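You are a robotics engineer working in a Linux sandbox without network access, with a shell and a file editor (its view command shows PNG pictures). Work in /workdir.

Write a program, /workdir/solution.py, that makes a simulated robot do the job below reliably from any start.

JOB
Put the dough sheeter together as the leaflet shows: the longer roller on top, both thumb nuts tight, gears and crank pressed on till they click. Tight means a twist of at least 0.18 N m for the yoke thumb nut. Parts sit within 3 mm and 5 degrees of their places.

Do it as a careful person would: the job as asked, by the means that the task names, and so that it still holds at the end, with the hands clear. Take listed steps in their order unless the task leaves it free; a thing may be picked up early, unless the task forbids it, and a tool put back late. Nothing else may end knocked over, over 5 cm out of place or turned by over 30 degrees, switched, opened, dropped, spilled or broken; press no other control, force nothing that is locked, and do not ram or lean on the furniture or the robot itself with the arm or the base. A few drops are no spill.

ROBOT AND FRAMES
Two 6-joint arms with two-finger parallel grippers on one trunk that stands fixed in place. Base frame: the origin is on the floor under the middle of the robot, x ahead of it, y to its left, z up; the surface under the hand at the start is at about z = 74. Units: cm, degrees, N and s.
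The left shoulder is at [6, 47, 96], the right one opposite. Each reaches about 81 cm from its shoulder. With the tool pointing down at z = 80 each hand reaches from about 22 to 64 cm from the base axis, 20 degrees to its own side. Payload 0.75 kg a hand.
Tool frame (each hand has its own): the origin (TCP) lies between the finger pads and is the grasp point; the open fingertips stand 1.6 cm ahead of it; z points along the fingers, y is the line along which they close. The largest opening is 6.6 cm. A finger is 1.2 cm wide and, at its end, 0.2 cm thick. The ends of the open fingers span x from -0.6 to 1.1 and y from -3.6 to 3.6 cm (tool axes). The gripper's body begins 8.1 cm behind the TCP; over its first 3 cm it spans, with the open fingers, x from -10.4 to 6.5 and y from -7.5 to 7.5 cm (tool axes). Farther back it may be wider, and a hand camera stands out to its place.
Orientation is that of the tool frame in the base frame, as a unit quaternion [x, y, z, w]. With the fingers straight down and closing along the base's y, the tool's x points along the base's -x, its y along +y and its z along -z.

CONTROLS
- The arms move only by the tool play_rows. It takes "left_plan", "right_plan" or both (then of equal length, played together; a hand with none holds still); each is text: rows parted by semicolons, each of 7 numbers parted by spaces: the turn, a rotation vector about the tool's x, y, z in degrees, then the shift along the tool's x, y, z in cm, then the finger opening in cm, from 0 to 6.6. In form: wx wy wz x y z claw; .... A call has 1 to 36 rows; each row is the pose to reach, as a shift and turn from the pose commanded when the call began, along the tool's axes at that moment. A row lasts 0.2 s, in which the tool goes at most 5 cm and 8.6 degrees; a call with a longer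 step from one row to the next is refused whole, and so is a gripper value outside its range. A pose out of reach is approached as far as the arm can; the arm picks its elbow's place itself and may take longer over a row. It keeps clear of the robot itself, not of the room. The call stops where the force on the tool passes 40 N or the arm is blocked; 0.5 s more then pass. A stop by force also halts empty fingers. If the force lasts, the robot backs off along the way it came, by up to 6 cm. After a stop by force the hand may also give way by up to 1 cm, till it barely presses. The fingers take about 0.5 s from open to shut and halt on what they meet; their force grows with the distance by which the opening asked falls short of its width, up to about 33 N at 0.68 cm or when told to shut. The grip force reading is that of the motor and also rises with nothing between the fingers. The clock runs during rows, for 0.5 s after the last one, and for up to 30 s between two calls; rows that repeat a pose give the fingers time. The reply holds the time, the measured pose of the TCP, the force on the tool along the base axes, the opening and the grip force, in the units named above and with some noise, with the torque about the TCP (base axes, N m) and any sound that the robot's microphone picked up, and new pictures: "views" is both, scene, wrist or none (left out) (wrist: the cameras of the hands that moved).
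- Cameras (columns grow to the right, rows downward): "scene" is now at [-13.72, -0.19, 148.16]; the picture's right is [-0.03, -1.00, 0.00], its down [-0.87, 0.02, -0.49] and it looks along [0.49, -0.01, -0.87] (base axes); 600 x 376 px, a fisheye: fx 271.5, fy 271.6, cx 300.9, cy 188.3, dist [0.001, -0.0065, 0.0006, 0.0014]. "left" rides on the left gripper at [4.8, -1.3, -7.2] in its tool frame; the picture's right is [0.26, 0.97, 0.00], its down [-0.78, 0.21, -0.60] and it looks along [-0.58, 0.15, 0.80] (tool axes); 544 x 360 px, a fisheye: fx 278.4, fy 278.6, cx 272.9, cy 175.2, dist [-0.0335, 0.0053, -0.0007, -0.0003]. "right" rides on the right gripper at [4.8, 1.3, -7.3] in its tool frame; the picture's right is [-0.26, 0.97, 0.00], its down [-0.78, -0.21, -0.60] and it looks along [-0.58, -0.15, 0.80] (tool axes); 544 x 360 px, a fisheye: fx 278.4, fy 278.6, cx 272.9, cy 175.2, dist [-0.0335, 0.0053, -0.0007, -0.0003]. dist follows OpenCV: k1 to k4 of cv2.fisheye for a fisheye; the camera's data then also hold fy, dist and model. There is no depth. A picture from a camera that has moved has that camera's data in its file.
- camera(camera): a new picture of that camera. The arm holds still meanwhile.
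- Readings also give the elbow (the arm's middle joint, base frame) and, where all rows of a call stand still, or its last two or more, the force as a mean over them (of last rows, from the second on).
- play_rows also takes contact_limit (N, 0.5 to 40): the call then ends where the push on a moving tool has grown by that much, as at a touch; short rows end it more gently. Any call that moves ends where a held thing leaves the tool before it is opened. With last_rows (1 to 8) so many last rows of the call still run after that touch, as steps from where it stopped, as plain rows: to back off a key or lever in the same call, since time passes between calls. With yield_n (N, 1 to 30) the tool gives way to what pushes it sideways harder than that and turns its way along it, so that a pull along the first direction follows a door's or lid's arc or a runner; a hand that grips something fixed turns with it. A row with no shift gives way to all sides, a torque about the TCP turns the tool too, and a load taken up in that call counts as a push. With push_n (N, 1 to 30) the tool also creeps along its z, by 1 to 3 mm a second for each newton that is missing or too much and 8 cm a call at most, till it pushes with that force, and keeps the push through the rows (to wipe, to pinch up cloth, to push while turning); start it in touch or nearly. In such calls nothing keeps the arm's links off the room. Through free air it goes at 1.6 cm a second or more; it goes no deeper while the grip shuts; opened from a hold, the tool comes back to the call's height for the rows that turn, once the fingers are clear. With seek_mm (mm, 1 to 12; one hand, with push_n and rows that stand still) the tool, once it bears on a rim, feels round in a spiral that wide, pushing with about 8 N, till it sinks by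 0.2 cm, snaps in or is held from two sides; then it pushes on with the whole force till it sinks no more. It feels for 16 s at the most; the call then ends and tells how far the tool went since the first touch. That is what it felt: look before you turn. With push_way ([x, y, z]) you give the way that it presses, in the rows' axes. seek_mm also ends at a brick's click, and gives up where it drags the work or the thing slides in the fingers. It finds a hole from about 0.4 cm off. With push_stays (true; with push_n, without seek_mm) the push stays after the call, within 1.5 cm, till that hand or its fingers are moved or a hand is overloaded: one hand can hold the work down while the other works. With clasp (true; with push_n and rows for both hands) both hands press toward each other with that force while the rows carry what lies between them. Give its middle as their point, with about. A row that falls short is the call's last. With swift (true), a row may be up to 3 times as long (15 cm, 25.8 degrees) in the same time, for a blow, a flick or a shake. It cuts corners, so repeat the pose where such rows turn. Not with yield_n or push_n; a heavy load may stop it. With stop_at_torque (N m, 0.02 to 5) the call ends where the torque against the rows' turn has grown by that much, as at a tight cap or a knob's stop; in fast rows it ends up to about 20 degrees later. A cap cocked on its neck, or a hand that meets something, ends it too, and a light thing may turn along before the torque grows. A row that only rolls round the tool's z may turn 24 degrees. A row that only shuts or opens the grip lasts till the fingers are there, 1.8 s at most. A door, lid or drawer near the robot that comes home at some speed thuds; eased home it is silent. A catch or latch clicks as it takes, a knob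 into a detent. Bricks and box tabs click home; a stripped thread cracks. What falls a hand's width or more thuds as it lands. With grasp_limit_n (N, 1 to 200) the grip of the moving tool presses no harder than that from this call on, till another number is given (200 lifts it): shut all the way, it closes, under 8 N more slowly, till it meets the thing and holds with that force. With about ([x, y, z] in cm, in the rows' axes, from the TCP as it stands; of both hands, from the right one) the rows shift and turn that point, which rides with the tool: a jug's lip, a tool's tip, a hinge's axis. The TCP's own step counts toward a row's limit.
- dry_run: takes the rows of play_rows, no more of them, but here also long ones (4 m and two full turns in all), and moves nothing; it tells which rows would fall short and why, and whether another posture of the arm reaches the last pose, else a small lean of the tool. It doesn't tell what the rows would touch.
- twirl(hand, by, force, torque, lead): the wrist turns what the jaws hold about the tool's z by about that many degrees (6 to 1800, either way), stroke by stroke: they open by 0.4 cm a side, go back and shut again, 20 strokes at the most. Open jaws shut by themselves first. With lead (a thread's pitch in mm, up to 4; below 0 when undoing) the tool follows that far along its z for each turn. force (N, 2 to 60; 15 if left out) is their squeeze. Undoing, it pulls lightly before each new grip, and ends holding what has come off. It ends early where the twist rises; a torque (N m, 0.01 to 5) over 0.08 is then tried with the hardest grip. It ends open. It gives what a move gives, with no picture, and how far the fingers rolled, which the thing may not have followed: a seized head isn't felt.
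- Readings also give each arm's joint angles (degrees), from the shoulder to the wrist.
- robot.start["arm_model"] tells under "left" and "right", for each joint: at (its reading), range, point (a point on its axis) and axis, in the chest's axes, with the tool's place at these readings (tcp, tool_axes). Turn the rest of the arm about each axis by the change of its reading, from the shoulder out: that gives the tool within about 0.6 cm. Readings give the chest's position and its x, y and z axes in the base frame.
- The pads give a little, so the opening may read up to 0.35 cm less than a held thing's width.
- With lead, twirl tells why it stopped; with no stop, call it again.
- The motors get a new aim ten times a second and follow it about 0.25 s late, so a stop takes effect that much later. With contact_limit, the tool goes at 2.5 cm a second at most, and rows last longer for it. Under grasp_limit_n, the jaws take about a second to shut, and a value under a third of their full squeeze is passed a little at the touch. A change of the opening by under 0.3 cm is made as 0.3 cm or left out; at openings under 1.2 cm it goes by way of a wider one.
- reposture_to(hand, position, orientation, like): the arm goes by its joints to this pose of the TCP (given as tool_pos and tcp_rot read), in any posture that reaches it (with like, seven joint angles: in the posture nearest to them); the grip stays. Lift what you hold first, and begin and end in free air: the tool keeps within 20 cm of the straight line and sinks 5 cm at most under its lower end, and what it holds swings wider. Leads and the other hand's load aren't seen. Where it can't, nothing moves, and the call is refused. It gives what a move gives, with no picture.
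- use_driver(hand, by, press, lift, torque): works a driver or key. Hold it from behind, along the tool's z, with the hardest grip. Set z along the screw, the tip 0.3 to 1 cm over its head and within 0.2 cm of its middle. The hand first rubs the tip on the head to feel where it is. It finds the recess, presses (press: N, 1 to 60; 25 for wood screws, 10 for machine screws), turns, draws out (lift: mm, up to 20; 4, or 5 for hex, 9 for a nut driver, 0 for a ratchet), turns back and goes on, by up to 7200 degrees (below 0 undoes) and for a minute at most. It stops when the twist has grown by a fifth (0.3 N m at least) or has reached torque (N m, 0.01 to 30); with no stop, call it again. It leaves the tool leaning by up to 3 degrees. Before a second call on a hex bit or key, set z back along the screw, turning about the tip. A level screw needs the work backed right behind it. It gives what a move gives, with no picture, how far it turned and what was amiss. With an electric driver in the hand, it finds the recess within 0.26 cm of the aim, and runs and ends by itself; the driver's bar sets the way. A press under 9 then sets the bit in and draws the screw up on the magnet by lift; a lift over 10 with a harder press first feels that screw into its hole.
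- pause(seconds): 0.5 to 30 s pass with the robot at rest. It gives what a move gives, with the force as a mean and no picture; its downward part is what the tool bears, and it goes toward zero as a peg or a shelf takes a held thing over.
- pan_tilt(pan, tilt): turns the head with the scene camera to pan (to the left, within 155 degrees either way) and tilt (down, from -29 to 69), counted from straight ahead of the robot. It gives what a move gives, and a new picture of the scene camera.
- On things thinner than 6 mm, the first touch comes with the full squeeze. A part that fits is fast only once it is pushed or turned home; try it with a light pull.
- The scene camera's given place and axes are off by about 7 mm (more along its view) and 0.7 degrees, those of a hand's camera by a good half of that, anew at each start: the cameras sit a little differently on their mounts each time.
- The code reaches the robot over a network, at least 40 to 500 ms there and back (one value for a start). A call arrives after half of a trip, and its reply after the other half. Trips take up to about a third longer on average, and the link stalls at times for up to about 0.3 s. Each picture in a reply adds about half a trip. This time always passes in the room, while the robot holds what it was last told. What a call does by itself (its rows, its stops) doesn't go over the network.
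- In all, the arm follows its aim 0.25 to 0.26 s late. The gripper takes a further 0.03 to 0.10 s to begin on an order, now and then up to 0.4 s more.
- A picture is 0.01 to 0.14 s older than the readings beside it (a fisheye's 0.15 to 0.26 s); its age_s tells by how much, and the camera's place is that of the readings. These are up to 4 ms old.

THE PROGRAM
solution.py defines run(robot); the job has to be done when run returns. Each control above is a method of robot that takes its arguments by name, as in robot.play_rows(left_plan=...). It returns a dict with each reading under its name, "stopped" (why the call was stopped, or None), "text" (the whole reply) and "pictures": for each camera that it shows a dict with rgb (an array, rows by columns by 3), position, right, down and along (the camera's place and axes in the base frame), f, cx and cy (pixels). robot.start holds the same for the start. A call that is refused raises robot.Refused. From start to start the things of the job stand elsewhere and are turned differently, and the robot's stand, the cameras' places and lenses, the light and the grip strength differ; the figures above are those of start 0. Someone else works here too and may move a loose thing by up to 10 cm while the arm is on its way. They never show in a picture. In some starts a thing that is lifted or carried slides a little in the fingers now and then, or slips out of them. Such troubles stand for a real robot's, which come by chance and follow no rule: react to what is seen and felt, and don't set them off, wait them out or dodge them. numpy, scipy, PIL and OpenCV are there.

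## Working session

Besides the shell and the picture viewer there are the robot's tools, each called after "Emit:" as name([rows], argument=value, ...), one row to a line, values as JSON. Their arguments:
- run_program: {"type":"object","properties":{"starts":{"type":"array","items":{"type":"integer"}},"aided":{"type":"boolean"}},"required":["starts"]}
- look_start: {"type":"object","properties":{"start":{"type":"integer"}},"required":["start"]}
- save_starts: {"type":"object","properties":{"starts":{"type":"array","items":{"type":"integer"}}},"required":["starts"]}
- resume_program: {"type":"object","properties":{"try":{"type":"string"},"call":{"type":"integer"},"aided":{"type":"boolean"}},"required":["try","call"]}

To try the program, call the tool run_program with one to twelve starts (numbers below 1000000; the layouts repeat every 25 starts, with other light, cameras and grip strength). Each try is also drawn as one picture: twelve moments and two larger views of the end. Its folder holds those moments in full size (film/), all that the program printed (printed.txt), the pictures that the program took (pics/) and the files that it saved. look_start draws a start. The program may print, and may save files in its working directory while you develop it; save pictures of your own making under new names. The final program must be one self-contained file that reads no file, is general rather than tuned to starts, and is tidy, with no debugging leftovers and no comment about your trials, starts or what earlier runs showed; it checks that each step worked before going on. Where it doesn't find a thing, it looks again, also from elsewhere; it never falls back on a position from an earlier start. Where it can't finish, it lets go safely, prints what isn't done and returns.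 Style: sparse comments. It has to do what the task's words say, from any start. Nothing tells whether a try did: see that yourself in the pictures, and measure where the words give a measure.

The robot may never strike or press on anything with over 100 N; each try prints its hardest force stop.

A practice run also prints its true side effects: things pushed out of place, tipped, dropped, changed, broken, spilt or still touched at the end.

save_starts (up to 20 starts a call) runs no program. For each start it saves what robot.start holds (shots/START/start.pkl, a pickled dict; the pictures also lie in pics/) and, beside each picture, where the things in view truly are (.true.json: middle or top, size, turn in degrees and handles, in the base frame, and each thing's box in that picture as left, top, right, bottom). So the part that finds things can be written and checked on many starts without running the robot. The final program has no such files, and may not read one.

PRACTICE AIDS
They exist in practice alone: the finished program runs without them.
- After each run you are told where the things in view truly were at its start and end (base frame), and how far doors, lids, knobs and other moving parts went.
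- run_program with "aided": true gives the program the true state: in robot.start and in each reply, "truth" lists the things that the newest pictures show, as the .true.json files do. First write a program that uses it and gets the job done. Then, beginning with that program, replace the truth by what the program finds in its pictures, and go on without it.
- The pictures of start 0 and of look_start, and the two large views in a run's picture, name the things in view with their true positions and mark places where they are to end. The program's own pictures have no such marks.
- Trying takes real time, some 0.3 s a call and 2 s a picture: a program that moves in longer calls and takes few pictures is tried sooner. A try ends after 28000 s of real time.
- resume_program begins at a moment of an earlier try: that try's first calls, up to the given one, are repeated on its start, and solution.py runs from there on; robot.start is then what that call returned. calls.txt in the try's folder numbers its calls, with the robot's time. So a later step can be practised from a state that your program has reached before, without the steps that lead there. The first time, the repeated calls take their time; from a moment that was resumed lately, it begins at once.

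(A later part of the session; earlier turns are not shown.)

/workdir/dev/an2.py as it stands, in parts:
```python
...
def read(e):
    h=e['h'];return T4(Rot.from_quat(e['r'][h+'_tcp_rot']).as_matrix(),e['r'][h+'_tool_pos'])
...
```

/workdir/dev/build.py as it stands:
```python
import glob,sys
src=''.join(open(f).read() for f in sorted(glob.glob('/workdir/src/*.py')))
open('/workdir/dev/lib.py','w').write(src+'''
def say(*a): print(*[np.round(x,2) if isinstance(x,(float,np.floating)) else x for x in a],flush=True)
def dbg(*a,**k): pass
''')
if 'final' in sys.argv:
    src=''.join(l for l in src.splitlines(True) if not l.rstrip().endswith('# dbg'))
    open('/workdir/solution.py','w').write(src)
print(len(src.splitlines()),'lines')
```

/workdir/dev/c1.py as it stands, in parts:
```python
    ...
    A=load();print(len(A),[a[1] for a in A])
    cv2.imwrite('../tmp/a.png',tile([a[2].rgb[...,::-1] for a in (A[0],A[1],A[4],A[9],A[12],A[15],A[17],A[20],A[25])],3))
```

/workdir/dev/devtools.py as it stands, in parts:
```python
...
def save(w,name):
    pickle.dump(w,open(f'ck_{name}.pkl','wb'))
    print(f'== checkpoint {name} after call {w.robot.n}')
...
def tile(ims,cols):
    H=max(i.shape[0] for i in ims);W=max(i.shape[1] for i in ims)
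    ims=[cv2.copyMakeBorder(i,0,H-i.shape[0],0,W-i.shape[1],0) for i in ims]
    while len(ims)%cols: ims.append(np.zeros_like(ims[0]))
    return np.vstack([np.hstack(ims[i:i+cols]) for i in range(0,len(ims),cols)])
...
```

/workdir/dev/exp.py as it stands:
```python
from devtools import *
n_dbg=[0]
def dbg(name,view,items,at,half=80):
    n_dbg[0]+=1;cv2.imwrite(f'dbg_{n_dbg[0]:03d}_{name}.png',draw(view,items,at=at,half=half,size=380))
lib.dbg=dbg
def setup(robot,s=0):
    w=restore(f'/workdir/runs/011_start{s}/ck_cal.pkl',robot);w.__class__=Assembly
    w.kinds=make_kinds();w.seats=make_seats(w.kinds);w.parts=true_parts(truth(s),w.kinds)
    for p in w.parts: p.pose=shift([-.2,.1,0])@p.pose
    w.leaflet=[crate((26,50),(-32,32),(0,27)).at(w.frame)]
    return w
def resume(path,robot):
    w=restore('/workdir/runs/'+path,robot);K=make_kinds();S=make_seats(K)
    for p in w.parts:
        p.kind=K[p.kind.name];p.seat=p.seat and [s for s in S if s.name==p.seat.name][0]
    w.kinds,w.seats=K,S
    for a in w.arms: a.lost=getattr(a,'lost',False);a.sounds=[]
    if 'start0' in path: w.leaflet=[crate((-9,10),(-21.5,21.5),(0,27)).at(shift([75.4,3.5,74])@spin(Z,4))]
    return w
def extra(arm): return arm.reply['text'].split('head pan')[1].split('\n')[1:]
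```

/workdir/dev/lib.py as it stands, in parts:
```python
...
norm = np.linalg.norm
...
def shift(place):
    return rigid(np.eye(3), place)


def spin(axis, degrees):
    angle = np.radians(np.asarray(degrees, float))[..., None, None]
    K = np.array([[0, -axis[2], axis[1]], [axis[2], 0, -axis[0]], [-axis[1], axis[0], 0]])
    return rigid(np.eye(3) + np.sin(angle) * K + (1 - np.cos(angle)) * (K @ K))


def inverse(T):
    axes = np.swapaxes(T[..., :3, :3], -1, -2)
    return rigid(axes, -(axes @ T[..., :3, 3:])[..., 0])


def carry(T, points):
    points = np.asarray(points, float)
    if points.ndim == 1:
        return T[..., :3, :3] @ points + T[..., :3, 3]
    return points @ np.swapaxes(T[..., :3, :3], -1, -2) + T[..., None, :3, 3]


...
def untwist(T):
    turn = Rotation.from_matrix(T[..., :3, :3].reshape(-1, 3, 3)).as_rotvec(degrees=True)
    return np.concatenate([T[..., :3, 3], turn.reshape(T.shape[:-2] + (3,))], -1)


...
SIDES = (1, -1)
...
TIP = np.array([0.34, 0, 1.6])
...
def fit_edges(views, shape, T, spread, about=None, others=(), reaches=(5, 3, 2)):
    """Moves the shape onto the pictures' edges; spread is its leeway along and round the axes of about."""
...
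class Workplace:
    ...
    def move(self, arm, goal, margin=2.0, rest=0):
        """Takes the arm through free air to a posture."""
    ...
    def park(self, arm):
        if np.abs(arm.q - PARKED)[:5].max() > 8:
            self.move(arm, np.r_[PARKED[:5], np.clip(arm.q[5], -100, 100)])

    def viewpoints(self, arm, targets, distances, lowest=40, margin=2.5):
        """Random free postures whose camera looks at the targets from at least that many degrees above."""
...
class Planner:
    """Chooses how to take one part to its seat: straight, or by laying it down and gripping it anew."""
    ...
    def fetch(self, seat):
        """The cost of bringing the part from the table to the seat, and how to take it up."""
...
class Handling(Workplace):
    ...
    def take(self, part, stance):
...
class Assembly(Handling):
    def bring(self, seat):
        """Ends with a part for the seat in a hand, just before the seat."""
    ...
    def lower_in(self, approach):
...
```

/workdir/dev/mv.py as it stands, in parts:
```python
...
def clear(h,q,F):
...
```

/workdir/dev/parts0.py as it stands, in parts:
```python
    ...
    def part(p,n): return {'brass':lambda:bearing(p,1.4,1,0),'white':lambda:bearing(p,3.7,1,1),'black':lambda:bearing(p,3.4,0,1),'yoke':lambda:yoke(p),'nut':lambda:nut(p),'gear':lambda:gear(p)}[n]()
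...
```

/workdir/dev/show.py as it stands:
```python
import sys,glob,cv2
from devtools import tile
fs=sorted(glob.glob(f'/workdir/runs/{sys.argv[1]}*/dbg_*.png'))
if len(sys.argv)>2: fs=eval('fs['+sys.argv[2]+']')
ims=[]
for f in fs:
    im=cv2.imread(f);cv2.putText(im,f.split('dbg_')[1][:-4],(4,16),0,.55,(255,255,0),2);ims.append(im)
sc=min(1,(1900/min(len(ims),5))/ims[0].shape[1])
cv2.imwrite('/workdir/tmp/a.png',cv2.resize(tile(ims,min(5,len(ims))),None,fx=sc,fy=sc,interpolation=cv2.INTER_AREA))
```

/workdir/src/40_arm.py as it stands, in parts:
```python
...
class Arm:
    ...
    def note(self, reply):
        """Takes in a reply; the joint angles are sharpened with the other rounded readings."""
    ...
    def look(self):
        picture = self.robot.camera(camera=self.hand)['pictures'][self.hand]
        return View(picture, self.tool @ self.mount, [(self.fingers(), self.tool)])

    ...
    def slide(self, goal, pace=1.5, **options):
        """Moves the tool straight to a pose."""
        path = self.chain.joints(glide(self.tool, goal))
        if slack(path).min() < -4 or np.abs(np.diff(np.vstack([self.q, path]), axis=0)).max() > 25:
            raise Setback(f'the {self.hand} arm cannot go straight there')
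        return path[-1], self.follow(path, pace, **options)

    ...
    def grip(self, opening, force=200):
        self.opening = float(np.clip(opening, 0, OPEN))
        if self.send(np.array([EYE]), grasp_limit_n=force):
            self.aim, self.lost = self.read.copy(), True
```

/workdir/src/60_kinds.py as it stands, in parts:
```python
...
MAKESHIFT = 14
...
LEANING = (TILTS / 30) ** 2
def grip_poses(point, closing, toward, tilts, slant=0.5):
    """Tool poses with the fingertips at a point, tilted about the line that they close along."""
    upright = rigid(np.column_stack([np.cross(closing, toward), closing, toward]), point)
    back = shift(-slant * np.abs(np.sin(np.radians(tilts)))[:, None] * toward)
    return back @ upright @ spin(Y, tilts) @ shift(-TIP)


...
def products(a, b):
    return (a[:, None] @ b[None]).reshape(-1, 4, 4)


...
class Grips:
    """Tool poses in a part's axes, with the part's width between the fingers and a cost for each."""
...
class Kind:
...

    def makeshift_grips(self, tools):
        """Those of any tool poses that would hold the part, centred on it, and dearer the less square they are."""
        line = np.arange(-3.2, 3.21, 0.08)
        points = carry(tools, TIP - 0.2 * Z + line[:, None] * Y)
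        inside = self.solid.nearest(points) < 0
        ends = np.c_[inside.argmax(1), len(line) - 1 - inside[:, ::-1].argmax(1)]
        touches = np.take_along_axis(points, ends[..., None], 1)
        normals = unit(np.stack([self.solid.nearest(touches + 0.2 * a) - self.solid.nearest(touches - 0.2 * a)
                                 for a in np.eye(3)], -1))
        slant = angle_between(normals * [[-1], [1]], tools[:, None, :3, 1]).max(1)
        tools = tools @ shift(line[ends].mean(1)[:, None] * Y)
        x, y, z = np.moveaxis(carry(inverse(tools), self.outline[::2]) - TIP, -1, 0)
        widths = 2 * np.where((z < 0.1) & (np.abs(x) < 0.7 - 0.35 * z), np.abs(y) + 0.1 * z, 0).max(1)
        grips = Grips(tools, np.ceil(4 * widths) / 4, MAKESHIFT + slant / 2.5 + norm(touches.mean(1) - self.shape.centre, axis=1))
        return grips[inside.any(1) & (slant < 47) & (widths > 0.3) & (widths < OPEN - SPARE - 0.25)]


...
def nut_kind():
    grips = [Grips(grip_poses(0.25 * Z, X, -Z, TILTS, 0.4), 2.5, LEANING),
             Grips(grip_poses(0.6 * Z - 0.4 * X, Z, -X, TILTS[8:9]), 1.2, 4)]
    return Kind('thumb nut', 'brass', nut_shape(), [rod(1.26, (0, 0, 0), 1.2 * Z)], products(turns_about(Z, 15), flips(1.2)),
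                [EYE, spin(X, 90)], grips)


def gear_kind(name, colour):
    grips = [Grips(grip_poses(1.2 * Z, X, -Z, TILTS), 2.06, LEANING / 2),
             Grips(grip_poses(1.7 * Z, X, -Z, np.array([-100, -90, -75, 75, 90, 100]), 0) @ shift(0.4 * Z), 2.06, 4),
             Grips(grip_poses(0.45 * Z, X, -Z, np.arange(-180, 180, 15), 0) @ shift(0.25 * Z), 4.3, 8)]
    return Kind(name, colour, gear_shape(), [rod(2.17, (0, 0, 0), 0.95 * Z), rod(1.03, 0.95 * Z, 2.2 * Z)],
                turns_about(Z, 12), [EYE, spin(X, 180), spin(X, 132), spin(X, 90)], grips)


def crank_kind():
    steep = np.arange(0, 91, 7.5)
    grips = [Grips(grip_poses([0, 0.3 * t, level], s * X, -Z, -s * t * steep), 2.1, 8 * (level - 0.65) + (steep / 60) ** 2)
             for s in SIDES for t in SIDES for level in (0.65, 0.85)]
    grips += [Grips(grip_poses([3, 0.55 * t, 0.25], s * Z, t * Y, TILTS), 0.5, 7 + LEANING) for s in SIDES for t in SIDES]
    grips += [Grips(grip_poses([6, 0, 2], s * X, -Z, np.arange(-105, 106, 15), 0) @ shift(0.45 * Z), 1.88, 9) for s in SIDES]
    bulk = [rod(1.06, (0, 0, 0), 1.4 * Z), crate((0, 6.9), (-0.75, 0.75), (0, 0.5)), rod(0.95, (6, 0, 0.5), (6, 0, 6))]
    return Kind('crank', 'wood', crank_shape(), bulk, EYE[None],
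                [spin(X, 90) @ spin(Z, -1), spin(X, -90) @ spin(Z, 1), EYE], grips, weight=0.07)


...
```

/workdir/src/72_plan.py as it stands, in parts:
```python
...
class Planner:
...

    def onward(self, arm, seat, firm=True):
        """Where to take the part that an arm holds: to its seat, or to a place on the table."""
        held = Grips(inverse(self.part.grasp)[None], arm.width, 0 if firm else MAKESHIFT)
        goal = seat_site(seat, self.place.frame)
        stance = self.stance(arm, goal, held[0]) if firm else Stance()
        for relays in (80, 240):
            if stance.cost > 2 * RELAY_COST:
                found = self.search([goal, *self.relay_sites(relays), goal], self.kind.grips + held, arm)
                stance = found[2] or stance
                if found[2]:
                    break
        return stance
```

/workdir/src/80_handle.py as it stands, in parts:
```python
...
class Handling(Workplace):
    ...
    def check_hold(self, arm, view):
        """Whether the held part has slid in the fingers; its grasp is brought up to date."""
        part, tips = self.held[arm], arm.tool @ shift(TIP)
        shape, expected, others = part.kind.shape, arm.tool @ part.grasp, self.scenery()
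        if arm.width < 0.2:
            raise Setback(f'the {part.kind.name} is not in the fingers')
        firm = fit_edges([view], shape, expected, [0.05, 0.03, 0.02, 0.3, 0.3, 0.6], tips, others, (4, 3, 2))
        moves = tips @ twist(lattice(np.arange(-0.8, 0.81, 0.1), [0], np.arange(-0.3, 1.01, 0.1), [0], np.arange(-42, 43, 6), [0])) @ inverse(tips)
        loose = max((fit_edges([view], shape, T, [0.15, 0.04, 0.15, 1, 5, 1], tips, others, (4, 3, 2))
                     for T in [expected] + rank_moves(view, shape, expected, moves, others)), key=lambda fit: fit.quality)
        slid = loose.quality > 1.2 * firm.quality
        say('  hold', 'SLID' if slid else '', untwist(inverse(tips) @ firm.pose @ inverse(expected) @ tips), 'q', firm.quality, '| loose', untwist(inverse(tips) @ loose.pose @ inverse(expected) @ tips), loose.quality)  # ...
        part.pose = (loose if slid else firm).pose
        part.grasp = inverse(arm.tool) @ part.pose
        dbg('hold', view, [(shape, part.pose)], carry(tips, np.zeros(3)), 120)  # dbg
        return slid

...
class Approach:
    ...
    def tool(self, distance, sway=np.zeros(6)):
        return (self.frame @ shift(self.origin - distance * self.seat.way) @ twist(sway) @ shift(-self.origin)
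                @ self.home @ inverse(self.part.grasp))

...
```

View /workdir/tmp/a.png

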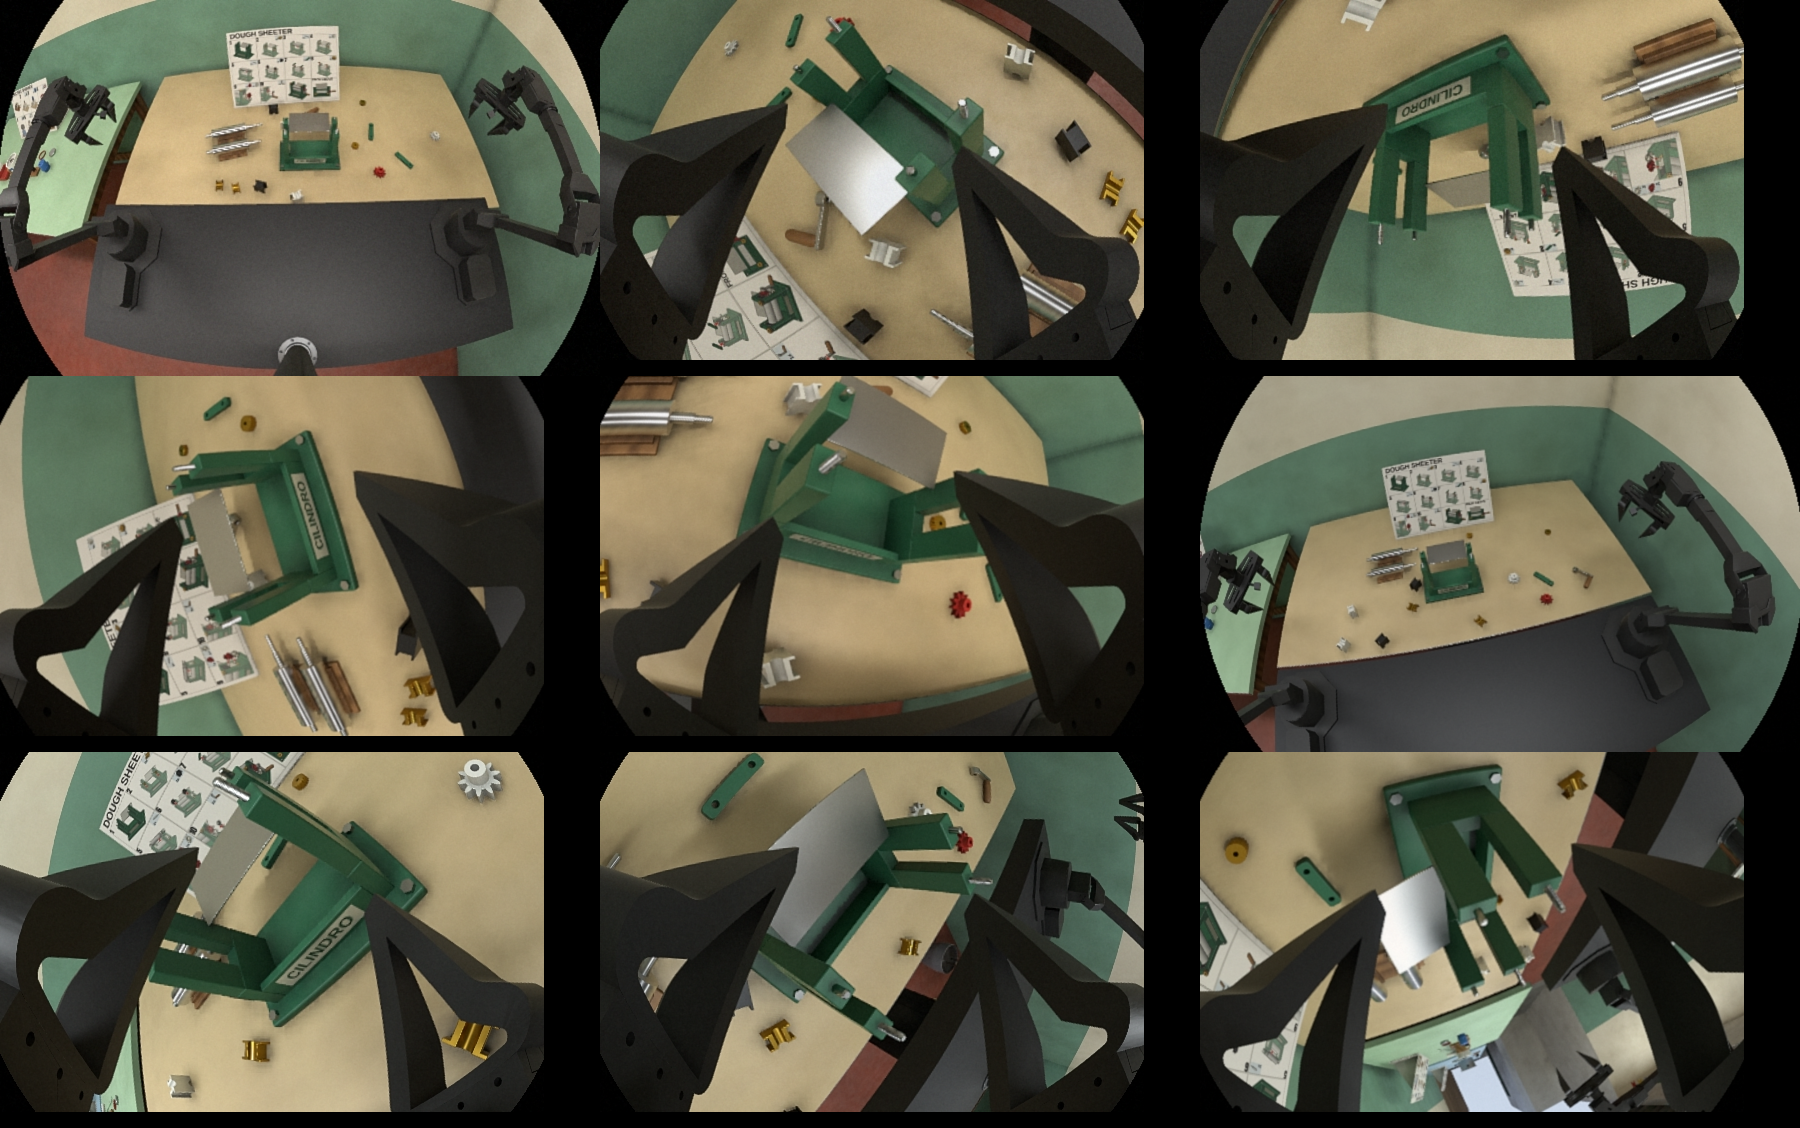

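```bash
cd /workdir; for r in 002_start1 004_start0 005_start0 006_start0 007_start3 012_start0 013_start0; do echo $r $(ls runs/$r | tr '\n' ' ' | cut -c1-300); ls runs/$r/pics | grep png | tr '\n' ' ' | cut -c1-400; echo; done
```

```text
002_start1 pics
000_left.png 000_right.png 000_scene.png 

004_start0 calls.txt film film.png pics printed.txt solution.py
000_left.png 000_right.png 000_scene.png 003_scene.png 

005_start0 calls.txt film film.png pics printed.txt solution.py
000_left.png 000_right.png 000_scene.png 003_right.png 006_right.png 008_right.png 010_right.png 013_right.png 017_left.png 019_left.png 021_left.png 024_left.png 026_left.png 

006_start0 calls.txt film film.png pics printed.txt solution.py
000_left.png 000_right.png 000_scene.png 004_right.png 008_right.png 012_right.png 015_right.png 019_right.png 023_right.png 026_right.png 030_right.png 034_right.png 037_right.png 041_right.png 045_right.png 050_left.png 053_left.png 057_left.png 060_left.png 064_left.png 068_left.png 

007_start3 calls.txt film film.png log.json pics printed.txt solution.py
000_left.png 000_right.png 000_scene.png 007_left.png 008_right.png 010_left.png 011_right.png 014_left.png 015_right.png 017_left.png 018_right.png 020_left.png 021_right.png 024_left.png 025_right.png 033_right.png 046_left.png 052_left.png 060_left.png 064_left.png 068_left.png 

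012_start0 calls.txt film film.png pics printed.txt replies.txt solution.py
049_left.png 052_left.png 054_left.png 057_left.png 059_left.png 062_left.png 064_left.png 

013_start0 calls.txt film film.png pics printed.txt replies.txt shots.pkl solution.py
052_left.png 055_left.png 058_left.png 060_left.png 063_left.png 065_left.png 068_left.png 070_left.png 073_left.png 075_left.png 079_left.png 082_left.png 084_left.png 087_left.png 089_left.png 095_right.png 098_right.png 101_right.png 104_right.png 107_right.png 111_right.png 113_right.png 115_right.png 118_right.png 120_right.png 
```

```bash
cd /workdir/dev; python - <<'E'
from devtools import *
import glob
fs=sorted(glob.glob('/workdir/runs/005_start0/pics/*.png'))[3:]
ims=[cv2.resize(cv2.imread(f),None,fx=.6,fy=.6) for f in fs]
for f,im in zip(fs,ims): cv2.putText(im,f[-14:-4],(4,16),0,.55,(255,255,0),2)
cv2.imwrite('../tmp/a.png',tile(ims,5))
E
```

```text
(no output)
```

View /workdir/tmp/a.png

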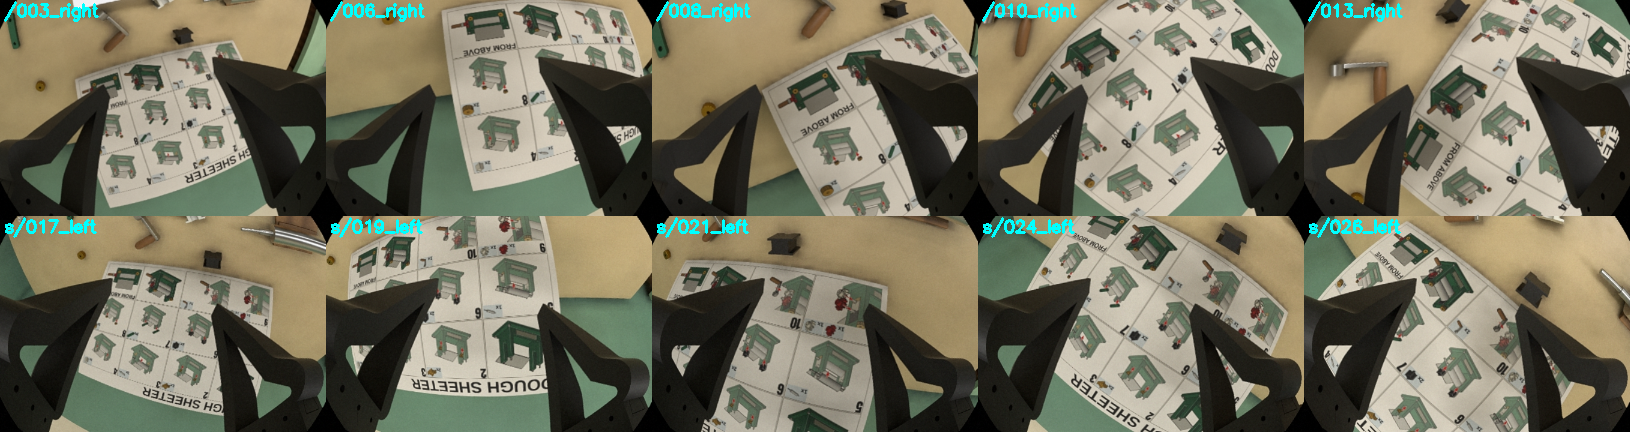

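```bash
cd /workdir/dev; python - <<'E'
from devtools import *
P='/workdir/runs/005_start0/pics/'
def cr(f,x0,y0,w,h,sc=4): return cv2.resize(cv2.imread(P+f)[y0:y0+h,x0:x0+w][::-1,::-1],None,fx=sc,fy=sc,interpolation=cv2.INTER_CUBIC)
cv2.imwrite('../tmp/a.png',tile([cr('021_left.png',20,50,220,130),cr('021_left.png',200,70,220,130),cr('026_left.png',130,30,220,170),cr('006_right.png',190,0,220,130)],2))
E
```

```text
(no output)
```

View /workdir/tmp/a.png

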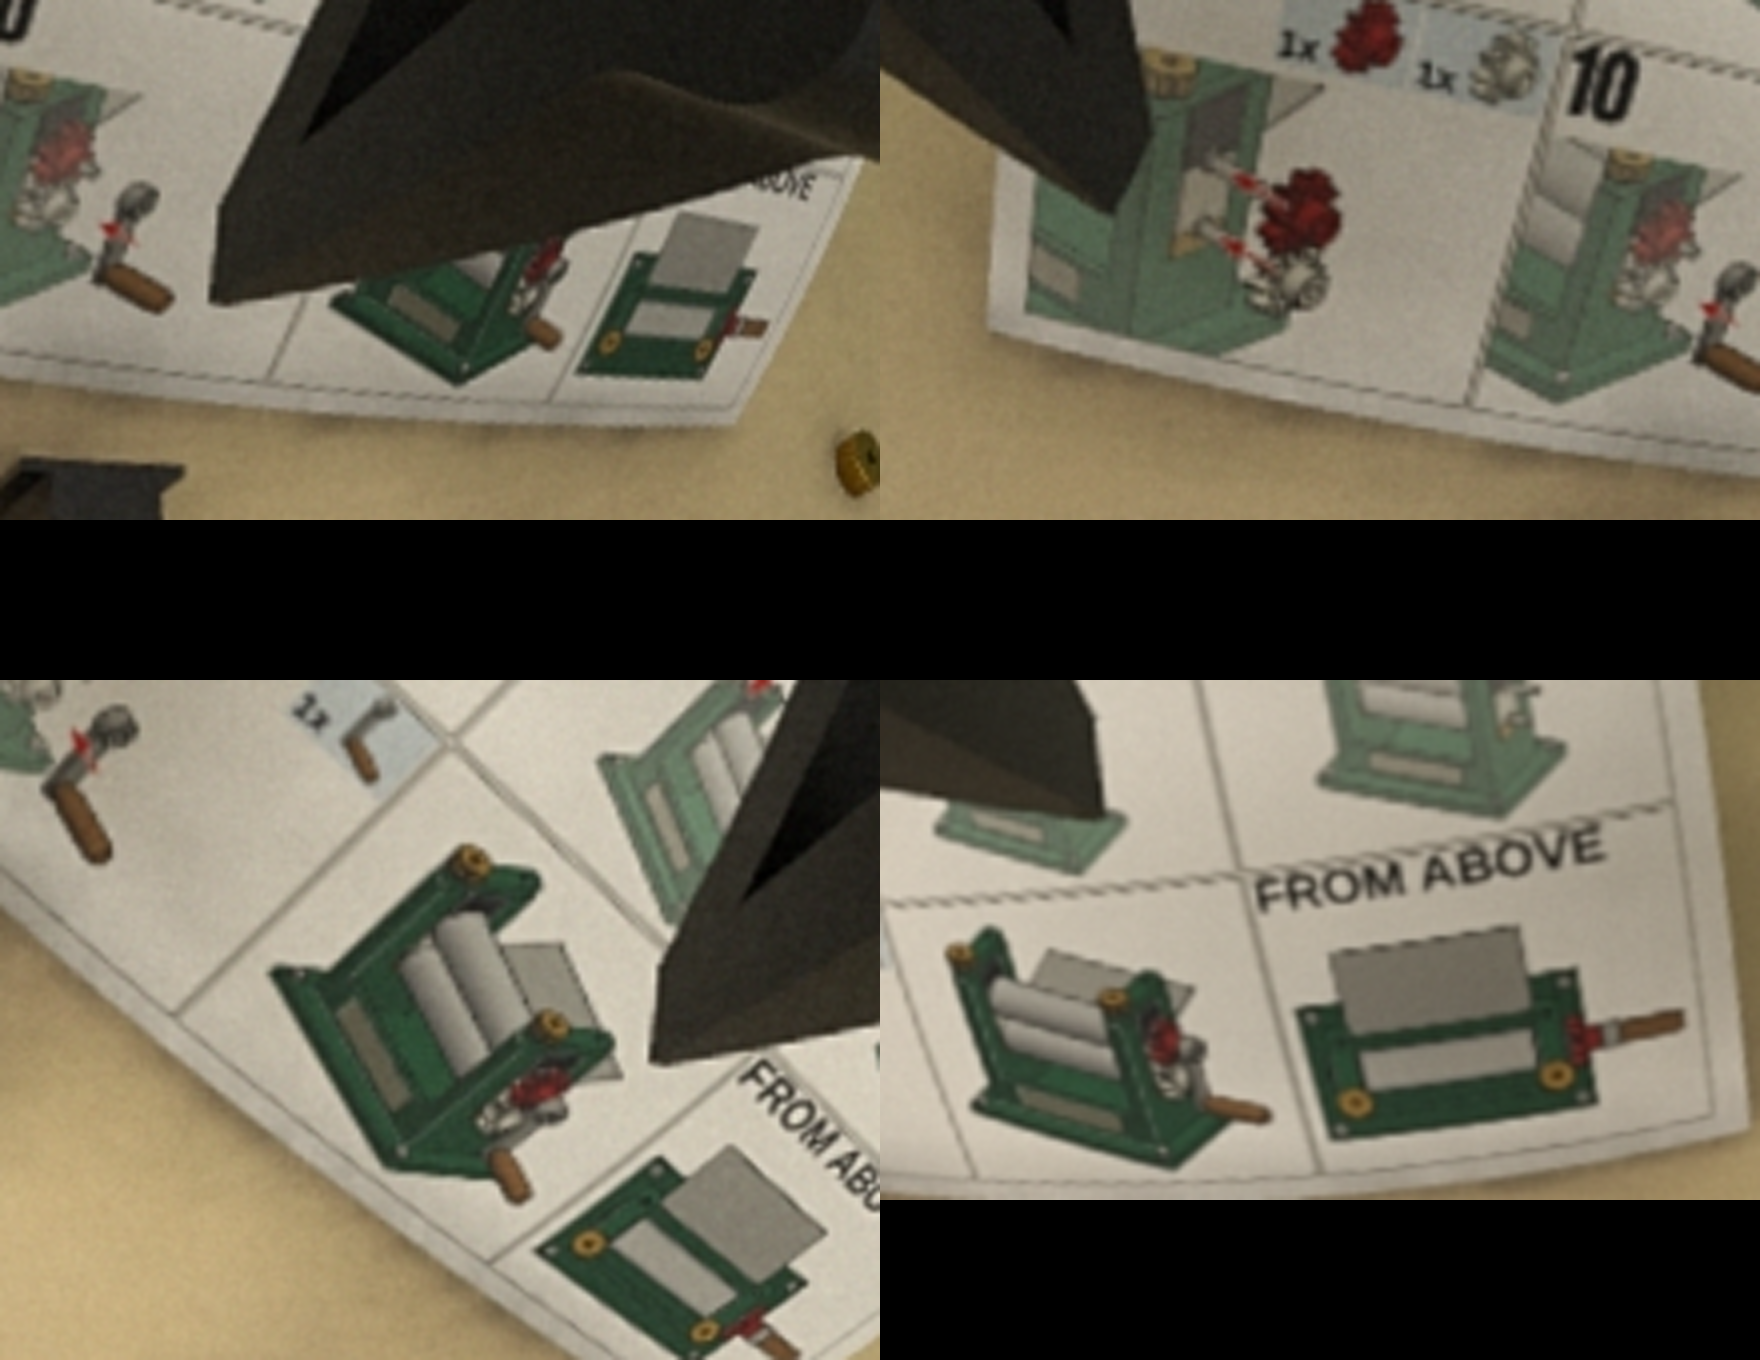

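```bash
cd /workdir; python - <<'E'
import re
def sub(f,a,b):
    s=open(f).read(); assert s.count(a)==1,(f,a,s.count(a)); open(f,'w').write(s.replace(a,b))
f='src/60_kinds.py'
sub(f,"TILTS[8:9]), 1.2, 4)]","TILTS[8:9]), 1.2, MAKESHIFT)]")
sub(f,"@ shift(0.25 * Z), 4.3, 8)]","@ shift(0.25 * Z), 4.3, MAKESHIFT)]")
sub(f,"0.5, 7 + LEANING) for s","0.5, MAKESHIFT + LEANING) for s")
sub(f,"    grips += [Grips(grip_poses([6, 0, 2], s * X, -Z, np.arange(-105, 106, 15), 0) @ shift(0.45 * Z), 1.88, 9) for s in SIDES]",
 "    grips += [Grips(grip_poses([6, 0, level], s * X, -Z, np.arange(-135, 136, 15), 0) @ shift(0.45 * Z), 1.88, MAKESHIFT + level / 4)\n              for s in SIDES for level in (2, 3.5)]")
sub(f,'''    def makeshift_grips(self, tools):''','''    def holds_firmly(self, tool):
        """Whether a tool pose is much like one of the grips that serve at the seat."""
        proper = products(self.turns, self.grips.tools[self.grips.costs < MAKESHIFT])
        return ((norm(carry(proper, TIP) - carry(tool, TIP), axis=1) < 0.8) & (np.abs(proper[:, :3, 1] @ tool[:3, 1]) > 0.95)).any()

    def makeshift_grips(self, tools):''')
f='src/72_plan.py'
sub(f,'''    def onward(self, arm, seat, firm=True):
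        """Where to take the part that an arm holds: to its seat, or to a place on the table."""
''','''    def onward(self, arm, seat, firm=True):
        """Where to take the part that an arm holds: to its seat, or to a place on the table."""
        firm = firm and self.kind.holds_firmly(inverse(self.part.grasp))
''')
f='src/80_handle.py'
sub(f,'''        slid = loose.quality > 1.2 * firm.quality
''','''        slid = loose.quality > 1.2 * firm.quality
        for _ in range(3 * slid):
            loose = max(loose, fit_edges([view], shape, loose.pose, [0.3, 0.04, 0.3, 2, 5, 2], tips, others, (7, 4, 3, 2)),
                        key=lambda fit: fit.quality)
''')
E
python dev/build.py; cat > solution.py <<'E'
import sys; sys.path.insert(0,'/workdir/dev')
from exp import *
def run(robot):
    w=resume('026_start0/ck_s13.pkl',robot)
    a=w.bring(w.seats[14]);say('y',a.arm.tool[:3,1],'crank x',a.home[:3,0]);w.lower_in(a);save(w,'s14')
    w.robot.pause(seconds=3)
    q=w.viewpoints(a.arm,carry(w.frame,np.tile([0,-12,9],(3000,1))),(18,22),20)
    w.move(a.arm,q[a.arm.chain.tool(q)[:,1,3].argmin()],rest=2);v=a.arm.look();dbg('end',v,[],carry(w.frame,[0,-12,9]),130)
    w.park(a.arm)
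E
```

```text
1846 lines
```

Emit:
resume_program(try="026_start0", call=531)

```text
start 0: the program crashed; ended at 1397 s after 23 calls; force stops 0; side effects: none; picture: runs/027_start0/film.png
truly, at the start (base frame, cm): brass bottom bearing middle [28.8, 24.3, 74.7], turned 95.0 degrees; brass bottom bearing middle [27.6, 18.6, 74.7], turned 106.0 degrees; white middle bearing middle [52.1, 2.7, 75.9], turned 28.0 degrees; white middle bearing middle [23.3, -0.6, 75.9], turned 21.0 degrees; black top bearing middle [27.5, 10.7, 75.7], turned 163.0 degrees; black top bearing middle [61.3, 7.8, 75.7], turned -173.0 degrees; lower sheeter roller middle [42.8, 20.7, 76.6], turned 13.0 degrees; upper sheeter roller middle [50.5, 21.7, 76.6], turned -167.0 degrees; green sheeter yoke middle [50.6, -28.2, 74.5], turned -100.0 degrees; green sheeter yoke middle [37.8, -38.2, 74.5], turned -52.0 degrees; yoke thumb nut middle [66.1, -27.7, 74.6], turned -149.0 degrees; yoke thumb nut middle [43.8, -21.2, 74.6], turned 88.0 degrees; white sheeter gear middle [49.5, -54.8, 75.1], turned -161.0 degrees; red sheeter gear middle [32.7, -28.1, 75.1], turned 70.0 degrees; sheeter crank middle [57.7, -8.6, 75.0], turned 36.0 degrees; roller rest middle [46.4, 22.5, 74.7], turned -77.0 degrees
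truly, at the end (base frame, cm): lower sheeter roller middle [40.0, -5.9, 81.6], turned 0.0 degrees; upper sheeter roller middle [40.0, -6.7, 85.3], turned 180.0 degrees; green sheeter yoke middle [40.0, -12.4, 89.3], turned 90.0 degrees; green sheeter yoke middle [40.0, 2.4, 89.3], turned 90.0 degrees; yoke thumb nut middle [37.3, -12.4, 90.4], turned 136.0 degrees; yoke thumb nut middle [37.3, 2.4, 90.4], turned 62.0 degrees; red sheeter gear middle [39.9, -14.7, 85.3], turned 180.0 degrees; sheeter crank middle [52.4, -18.6, 75.0], turned 32.0 degrees; dough sheeter leaflet middle [75.4, 3.5, 87.3], turned -86.0 degrees
crank cost 38.4 right relay t 1340.4 call 531
  refit [-0.06 -0.17  0.02] [ 0.02  0.02 -0.81] q 0.71
  at part [ 0.08  0.05  0.14 -0.21 -0.17 -0.11] open 2.7
  width 1.73 of 2.0 z [ 0.33  0.22 -0.92] [-0.8 -0.5  1.8]
  lifted 1.73 [ 8.3  5.8 -1.4] [-0.07 -0.09 -0.3  -0.17  0.36 -0.29]
  hold SLID [ 0.07 -0.01  0.    0.    0.    0.21] q 0.26 | loose [ 0.04  0.01  0.07 -8.98  2.98 10.46] 0.72
  laid [ 0.14 -0.01  0.03 -0.03 -0.17 -0.28] [-2.  -1.9  0.6]
  refit [-0.01  0.03  0.01] [-0.    0.03 -1.7 ] q 0.71
crank cost 0.39 right direct t 1377.5 call 547
  refit [-0.04 -0.02  0.05] [-0.08 -0.08 -0.1 ] q 0.67
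  at part [ 0.07 -0.07 -0.   -0.39 -0.    0.26] open 4.5
  width 2.07 of 2.1 z [-0.29  0.73 -0.62] [-3.5 -0.8  3. ]
Traceback (most recent call last):
  File "solution.py", line 5, in run
    a=w.bring(w.seats[14]);say('y',a.arm.tool[:3,1],'crank x',a.home[:3,0]);w.lower_in(a);save(w,'s14')
  File "/workdir/dev/lib.py", line 1788, in bring
    self.take(part, first)
    ~~~~~~~~~^^^^^^^^^^^^^
  File "/workdir/dev/lib.py", line 1567, in take
    arm.slide(clear, rest=2)
    ~~~~~~~~~^^^^^^^^^^^^^^^
  File "/workdir/dev/lib.py", line 694, in slide
    return path[-1], self.follow(path, pace, **options)
                     ~~~~~~~~~~~^^^^^^^^^^^^^^^^^^^^^^^
  File "/workdir/dev/lib.py", line 657, in follow
    self.play(aims + aims[-1:] * rest, **options)
    ~~~~~~~~~^^^^^^^^^^^^^^^^^^^^^^^^^^^^^^^^^^^^
  File "/workdir/dev/lib.py", line 633, in play
    raise Stopped(f'the {self.hand} arm stopped: {stopped}')
lib.Stopped: the right arm stopped: stopped in row 5 (right hand): the held thing left the tool; the commanded pose is now the measured one
```

```bash
cd /workdir/dev; python show.py 027; tail -75 ../runs/027_start0/replies.txt | cut -c1-260 | grep -v "^left_\|chest\|head pan\|elbow"
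```

```text
right_joint angles: [15.0, 53.9, 0.0, 77.8, 53.7, 68.9, -123.8]
right joints allow a turn about the tool's z of: [300.0, -50.0]
--- 552 play_rows {'right_plan': '-0.4497 0.1646 0.2475 0.1025 0.1624 -0.0538 4.5000;-0.6064 0.6013 0.3054 0.1491 0.2047 0.0677 4.5000'}
t: 1393.8
right_tool_pos: [48.68, -19.97, 75.8]
right_tcp_rot: [0.739, -0.532, -0.352, -0.218]
right_wrist_force: [-1.3, 0.3, 0.7]
right_ft_torque: [0.05, 0.04, 0.04]
right_width: 4.56
right_finger_force: 0.1
right_joint angles: [15.1, 54.0, 0.0, 77.6, 53.4, 68.7, -123.4]
right joints allow a turn about the tool's z of: [290.0, -50.0]
--- 553 play_rows {'right_plan': '0.0000 0.0000 0.0000 0.0000 0.0000 0.0000 0.0000', 'grasp_limit_n': 200}
t: 1394.9
right_tool_pos: [48.69, -19.95, 75.77]
right_tcp_rot: [0.739, -0.532, -0.352, -0.218]
right_wrist_force: [-3.5, -0.8, 3.0]
right_mean force: [-1.93, -0.38, 1.37]
right_ft_torque: [-0.01, -0.05, -0.1]
right_width: 2.07
right_finger_force: 32.6
right_joint angles: [15.2, 54.0, 0.0, 77.6, 53.4, 68.6, -123.3]
right joints allow a turn about the tool's z of: [290.0, -50.0]
--- 554 play_rows {'right_plan': '0.6768 0.0098 -0.3560 -0.5581 -0.2495 -0.7974 0.0000;0.9262  ... 053 -0.4600 -6.7087 0.0000;1.6715 -0.1461 -0.7790 -1.7053 -0.4600 -6.7087 0.0000'}
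t: 1396.6
right_tool_pos: [49.33, -22.03, 78.2]
right_tcp_rot: [0.734, -0.536, -0.355, -0.217]
right_wrist_force: [0.2, 0.0, -2.4]
right_ft_torque: [-0.05, -0.11, -0.07]
right_width: 0.0
right_finger_force: 23.8
right_joint angles: [12.6, 51.1, 0.0, 78.1, 51.7, 71.8, -121.9]
right joints allow a turn about the tool's z of: [290.0, -50.0]
stopped in row 5 (right hand): the held thing left the tool; the commanded pose is now the measured one
```

View /workdir/tmp/a.png

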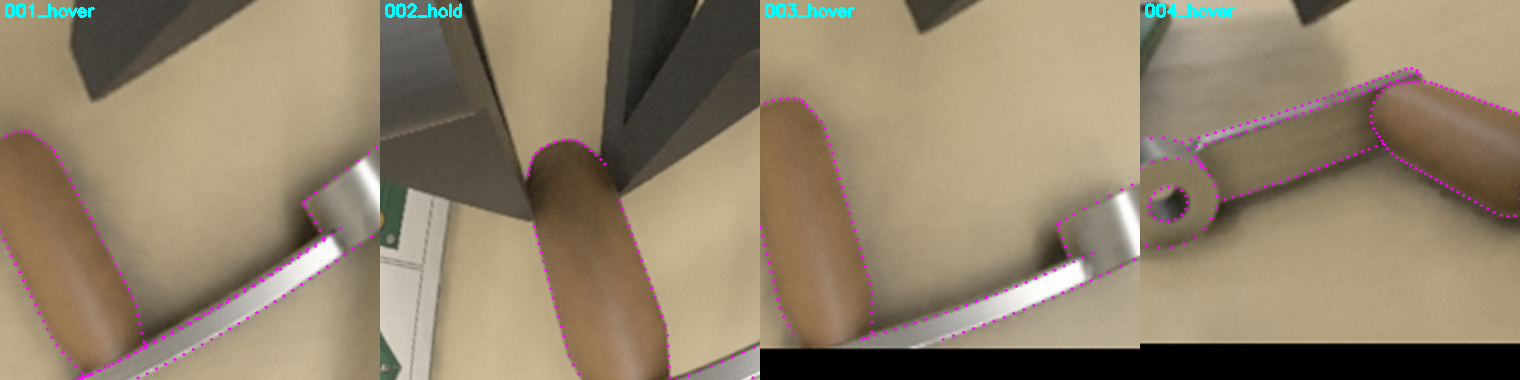

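```bash
cd /workdir; cat > solution.py <<'E'
import sys; sys.path.insert(0,'/workdir/dev')
from exp import *
def run(robot):
    w=resume('026_start0/ck_s13.pkl',robot);w.robot.n=554
    arm=w.arms[1];arm.note(robot.start);arm.lost=True;arm.opening=0
    p=[p for p in w.parts if p.kind.name=='crank'][0];p.pose=shift([52.2,-18.6,74])@spin(Z,32)@p.kind.rests[0]
    arm.resume();arm.grip(4.5);arm.slide(shift(3*Z)@arm.tool)
    for k in range(3):
        c,a,b=Planner(w,p).fetch(w.seats[14]);say(c,untwist(inverse(p.pose)@a.tool),carry(inverse(p.pose)@a.tool,TIP))
        try:
            w.take(p,a)
        except Setback as e:
            say(e);w.held.clear();arm.resume();arm.grip(4.5);arm.slide(shift(3*Z)@arm.tool);continue
        if k<2: w.lay(a)
    save(w,'held')
    a=w.bring(w.seats[14]);say('y',a.arm.tool[:3,1],'crank x',a.home[:3,0]);w.lower_in(a);save(w,'s14')
    w.robot.pause(seconds=3)
    q=w.viewpoints(a.arm,carry(w.frame,np.tile([0,-12,9],(3000,1))),(18,22),20)
    w.move(a.arm,q[a.arm.chain.tool(q)[:,1,3].argmin()],rest=2);v=a.arm.look();dbg('end',v,[],carry(w.frame,[0,-12,9]),130)
    w.park(a.arm)
E
```

```text
(no output)
```

Emit:
resume_program(try="027_start0", call=554)

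```text
start 0: the program ran to its end; ended at 1497 s after 53 calls; force stops 0; side effects: none; picture: runs/028_start0/film.png
truly, at the start (base frame, cm): brass bottom bearing middle [28.8, 24.3, 74.7], turned 95.0 degrees; brass bottom bearing middle [27.6, 18.6, 74.7], turned 106.0 degrees; white middle bearing middle [52.1, 2.7, 75.9], turned 28.0 degrees; white middle bearing middle [23.3, -0.6, 75.9], turned 21.0 degrees; black top bearing middle [27.5, 10.7, 75.7], turned 163.0 degrees; black top bearing middle [61.3, 7.8, 75.7], turned -173.0 degrees; lower sheeter roller middle [42.8, 20.7, 76.6], turned 13.0 degrees; upper sheeter roller middle [50.5, 21.7, 76.6], turned -167.0 degrees; green sheeter yoke middle [50.6, -28.2, 74.5], turned -100.0 degrees; green sheeter yoke middle [37.8, -38.2, 74.5], turned -52.0 degrees; yoke thumb nut middle [66.1, -27.7, 74.6], turned -149.0 degrees; yoke thumb nut middle [43.8, -21.2, 74.6], turned 88.0 degrees; white sheeter gear middle [49.5, -54.8, 75.1], turned -161.0 degrees; red sheeter gear middle [32.7, -28.1, 75.1], turned 70.0 degrees; sheeter crank middle [57.7, -8.6, 75.0], turned 36.0 degrees; roller rest middle [46.4, 22.5, 74.7], turned -77.0 degrees
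truly, at the end (base frame, cm): white middle bearing middle [40.0, 2.5, 83.5], turned -90.0 degrees; black top bearing middle [40.0, 2.5, 87.0], turned -90.0 degrees; lower sheeter roller middle [40.0, -5.9, 81.6], turned 0.0 degrees; upper sheeter roller middle [40.0, -6.7, 85.3], turned -180.0 degrees; green sheeter yoke middle [40.0, -12.4, 89.3], turned 90.0 degrees; green sheeter yoke middle [40.0, 2.4, 89.3], turned 90.0 degrees; yoke thumb nut middle [37.3, -12.4, 90.4], turned 136.0 degrees; yoke thumb nut middle [37.3, 2.4, 90.4], turned 62.0 degrees; white sheeter gear middle [40.0, -14.7, 81.6], turned -180.0 degrees; red sheeter gear middle [40.0, -14.7, 85.3], turned -180.0 degrees; sheeter crank middle [40.0, -18.9, 82.3], turned 178.0 degrees
0.39 [   0.      1.54    2.02  105.7  -105.7    35.88] [0.   0.3  0.95]
  refit [-0.2  -0.15  0.02] [-0.1  -0.07 -0.45] q 0.68
  at part [ 0.01 -0.01 -0.06  0.64  0.22 -0.46] open 4.5
  width 2.07 of 2.1 z [-0.42  0.69 -0.6 ] [-0.1 -0.2  2.1]
  lifted 2.01 [ 0.2  0.3 -2.9] [-0.01 -0.09 -0.21  0.17  0.21 -0.35]
  hold  [ 0.09  0.01  0.    0.03 -0.16 -0.03] q 0.36 | loose [ 0.15  0.04 -0.03  1.09 -4.96 -1.42] 0.43
  laid [ 0.55 -0.05  0.64  1.19 -1.36  0.29] [-4.4 -1.7  8.1]
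  refit [ 0.41 -0.29  0.06] [-0.07 -0.13 -3.54] q 0.7
0.37 [   0.      1.39    2.12  110.4  -110.4    29.58] [-0.   0.3  0.9]
  refit [-0.01 -0.06 -0.01] [-0.09  0.   -0.67] q 0.67
  at part [-0.08  0.03 -0.03 -0.09  0.14  0.19] open 4.5
  width 2.07 of 2.1 z [-0.41  0.76 -0.5 ] [-1.9 -1.9  2.4]
  lifted 2.07 [-1.1 -0.3 -3.8] [ 0.05 -0.01 -0.2   0.    0.25  0.07]
  hold  [ 0.03  0.04  0.04 -0.44  0.06 -0.56] q 0.68 | loose [ 0.01  0.01  0.12  0.22  0.16 -0.34] 0.69
  laid [ 0.09  0.07 -0.06  0.19  0.09  0.15] [-4.7 -1.3  2.4]
  refit [ 0.08  0.   -0.02] [-0.1   0.01 -0.19] q 0.68
0.37 [   0.      1.39    2.12  110.4  -110.4    29.58] [-0.   0.3  0.9]
  refit [0.02 0.04 0.01] [-0.06 -0.03  0.27] q 0.69
  at part [ 0.02 -0.02  0.03 -0.02 -0.18 -0.36] open 4.5
  width 2.11 of 2.1 z [-0.42  0.76 -0.5 ] [ 0.  -1.4  2.6]
  lifted 2.11 [-0.3  0.5 -2.9] [ 0.02 -0.01 -0.03  0.13  0.21 -0.07]
  hold  [ 0.04  0.03  0.04 -0.43 -0.01 -0.31] q 0.67 | loose [ 0.   -0.    0.12  0.19  0.05 -0.07] 0.67
== checkpoint held after call 590
  hold  [ 0.01  0.    0.02 -0.09 -0.05 -0.27] q 0.68 | loose [-0.01 -0.01  0.06  0.41 -0.06 -0.11] 0.68
  frame [ 0.01  0.05 -0.01 -0.05  0.02 -0.04] q 0.72 75.89
y [-1.    0.02  0.01] crank x [ 1. -0.  0.]
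  short -0.0 z [ 0.01  0.87 -0.49]
  lined up [-0.02 -1.7  -0.03 -0.03  0.48 -0.03]
  feel 1.3 left 1.11 [ 0.14 -1.11 -0.08 -0.3   0.19 -0.25] [-5.8 -7.8  3.5]
  feel 1.3 left 0.59 [ 0.05 -0.59 -0.07  0.02  0.31  0.01] [-2.9 -1.2  0.7]
  press 9 [-0.18  9.76 -0.15] [ 0.11 -0.1  -0.04  0.09  0.16 -0.05] []
  press 16 [-0.6  17.01  0.44] [ 0.1  -0.05 -0.05  0.06  0.08 -0.02] []
  press 22 [-0.81 22.31  0.16] [ 0.06  0.09  0.    0.17  0.23 -0.08] ['snap']
snap True
  down 0.01 [ 0.02 -0.01  0.01  0.15  0.27 -0.01] [-1.9 -1.1 -1.2]
  seated [-0.01  0.05  0.23 -0.12  0.21  0.57] 0.38
== checkpoint s14 after call 603
```

```bash
cd /workdir/dev; python show.py 028; grep -n "heard" ../runs/028_start0/replies.txt
```

```text
846:heard: snap
```

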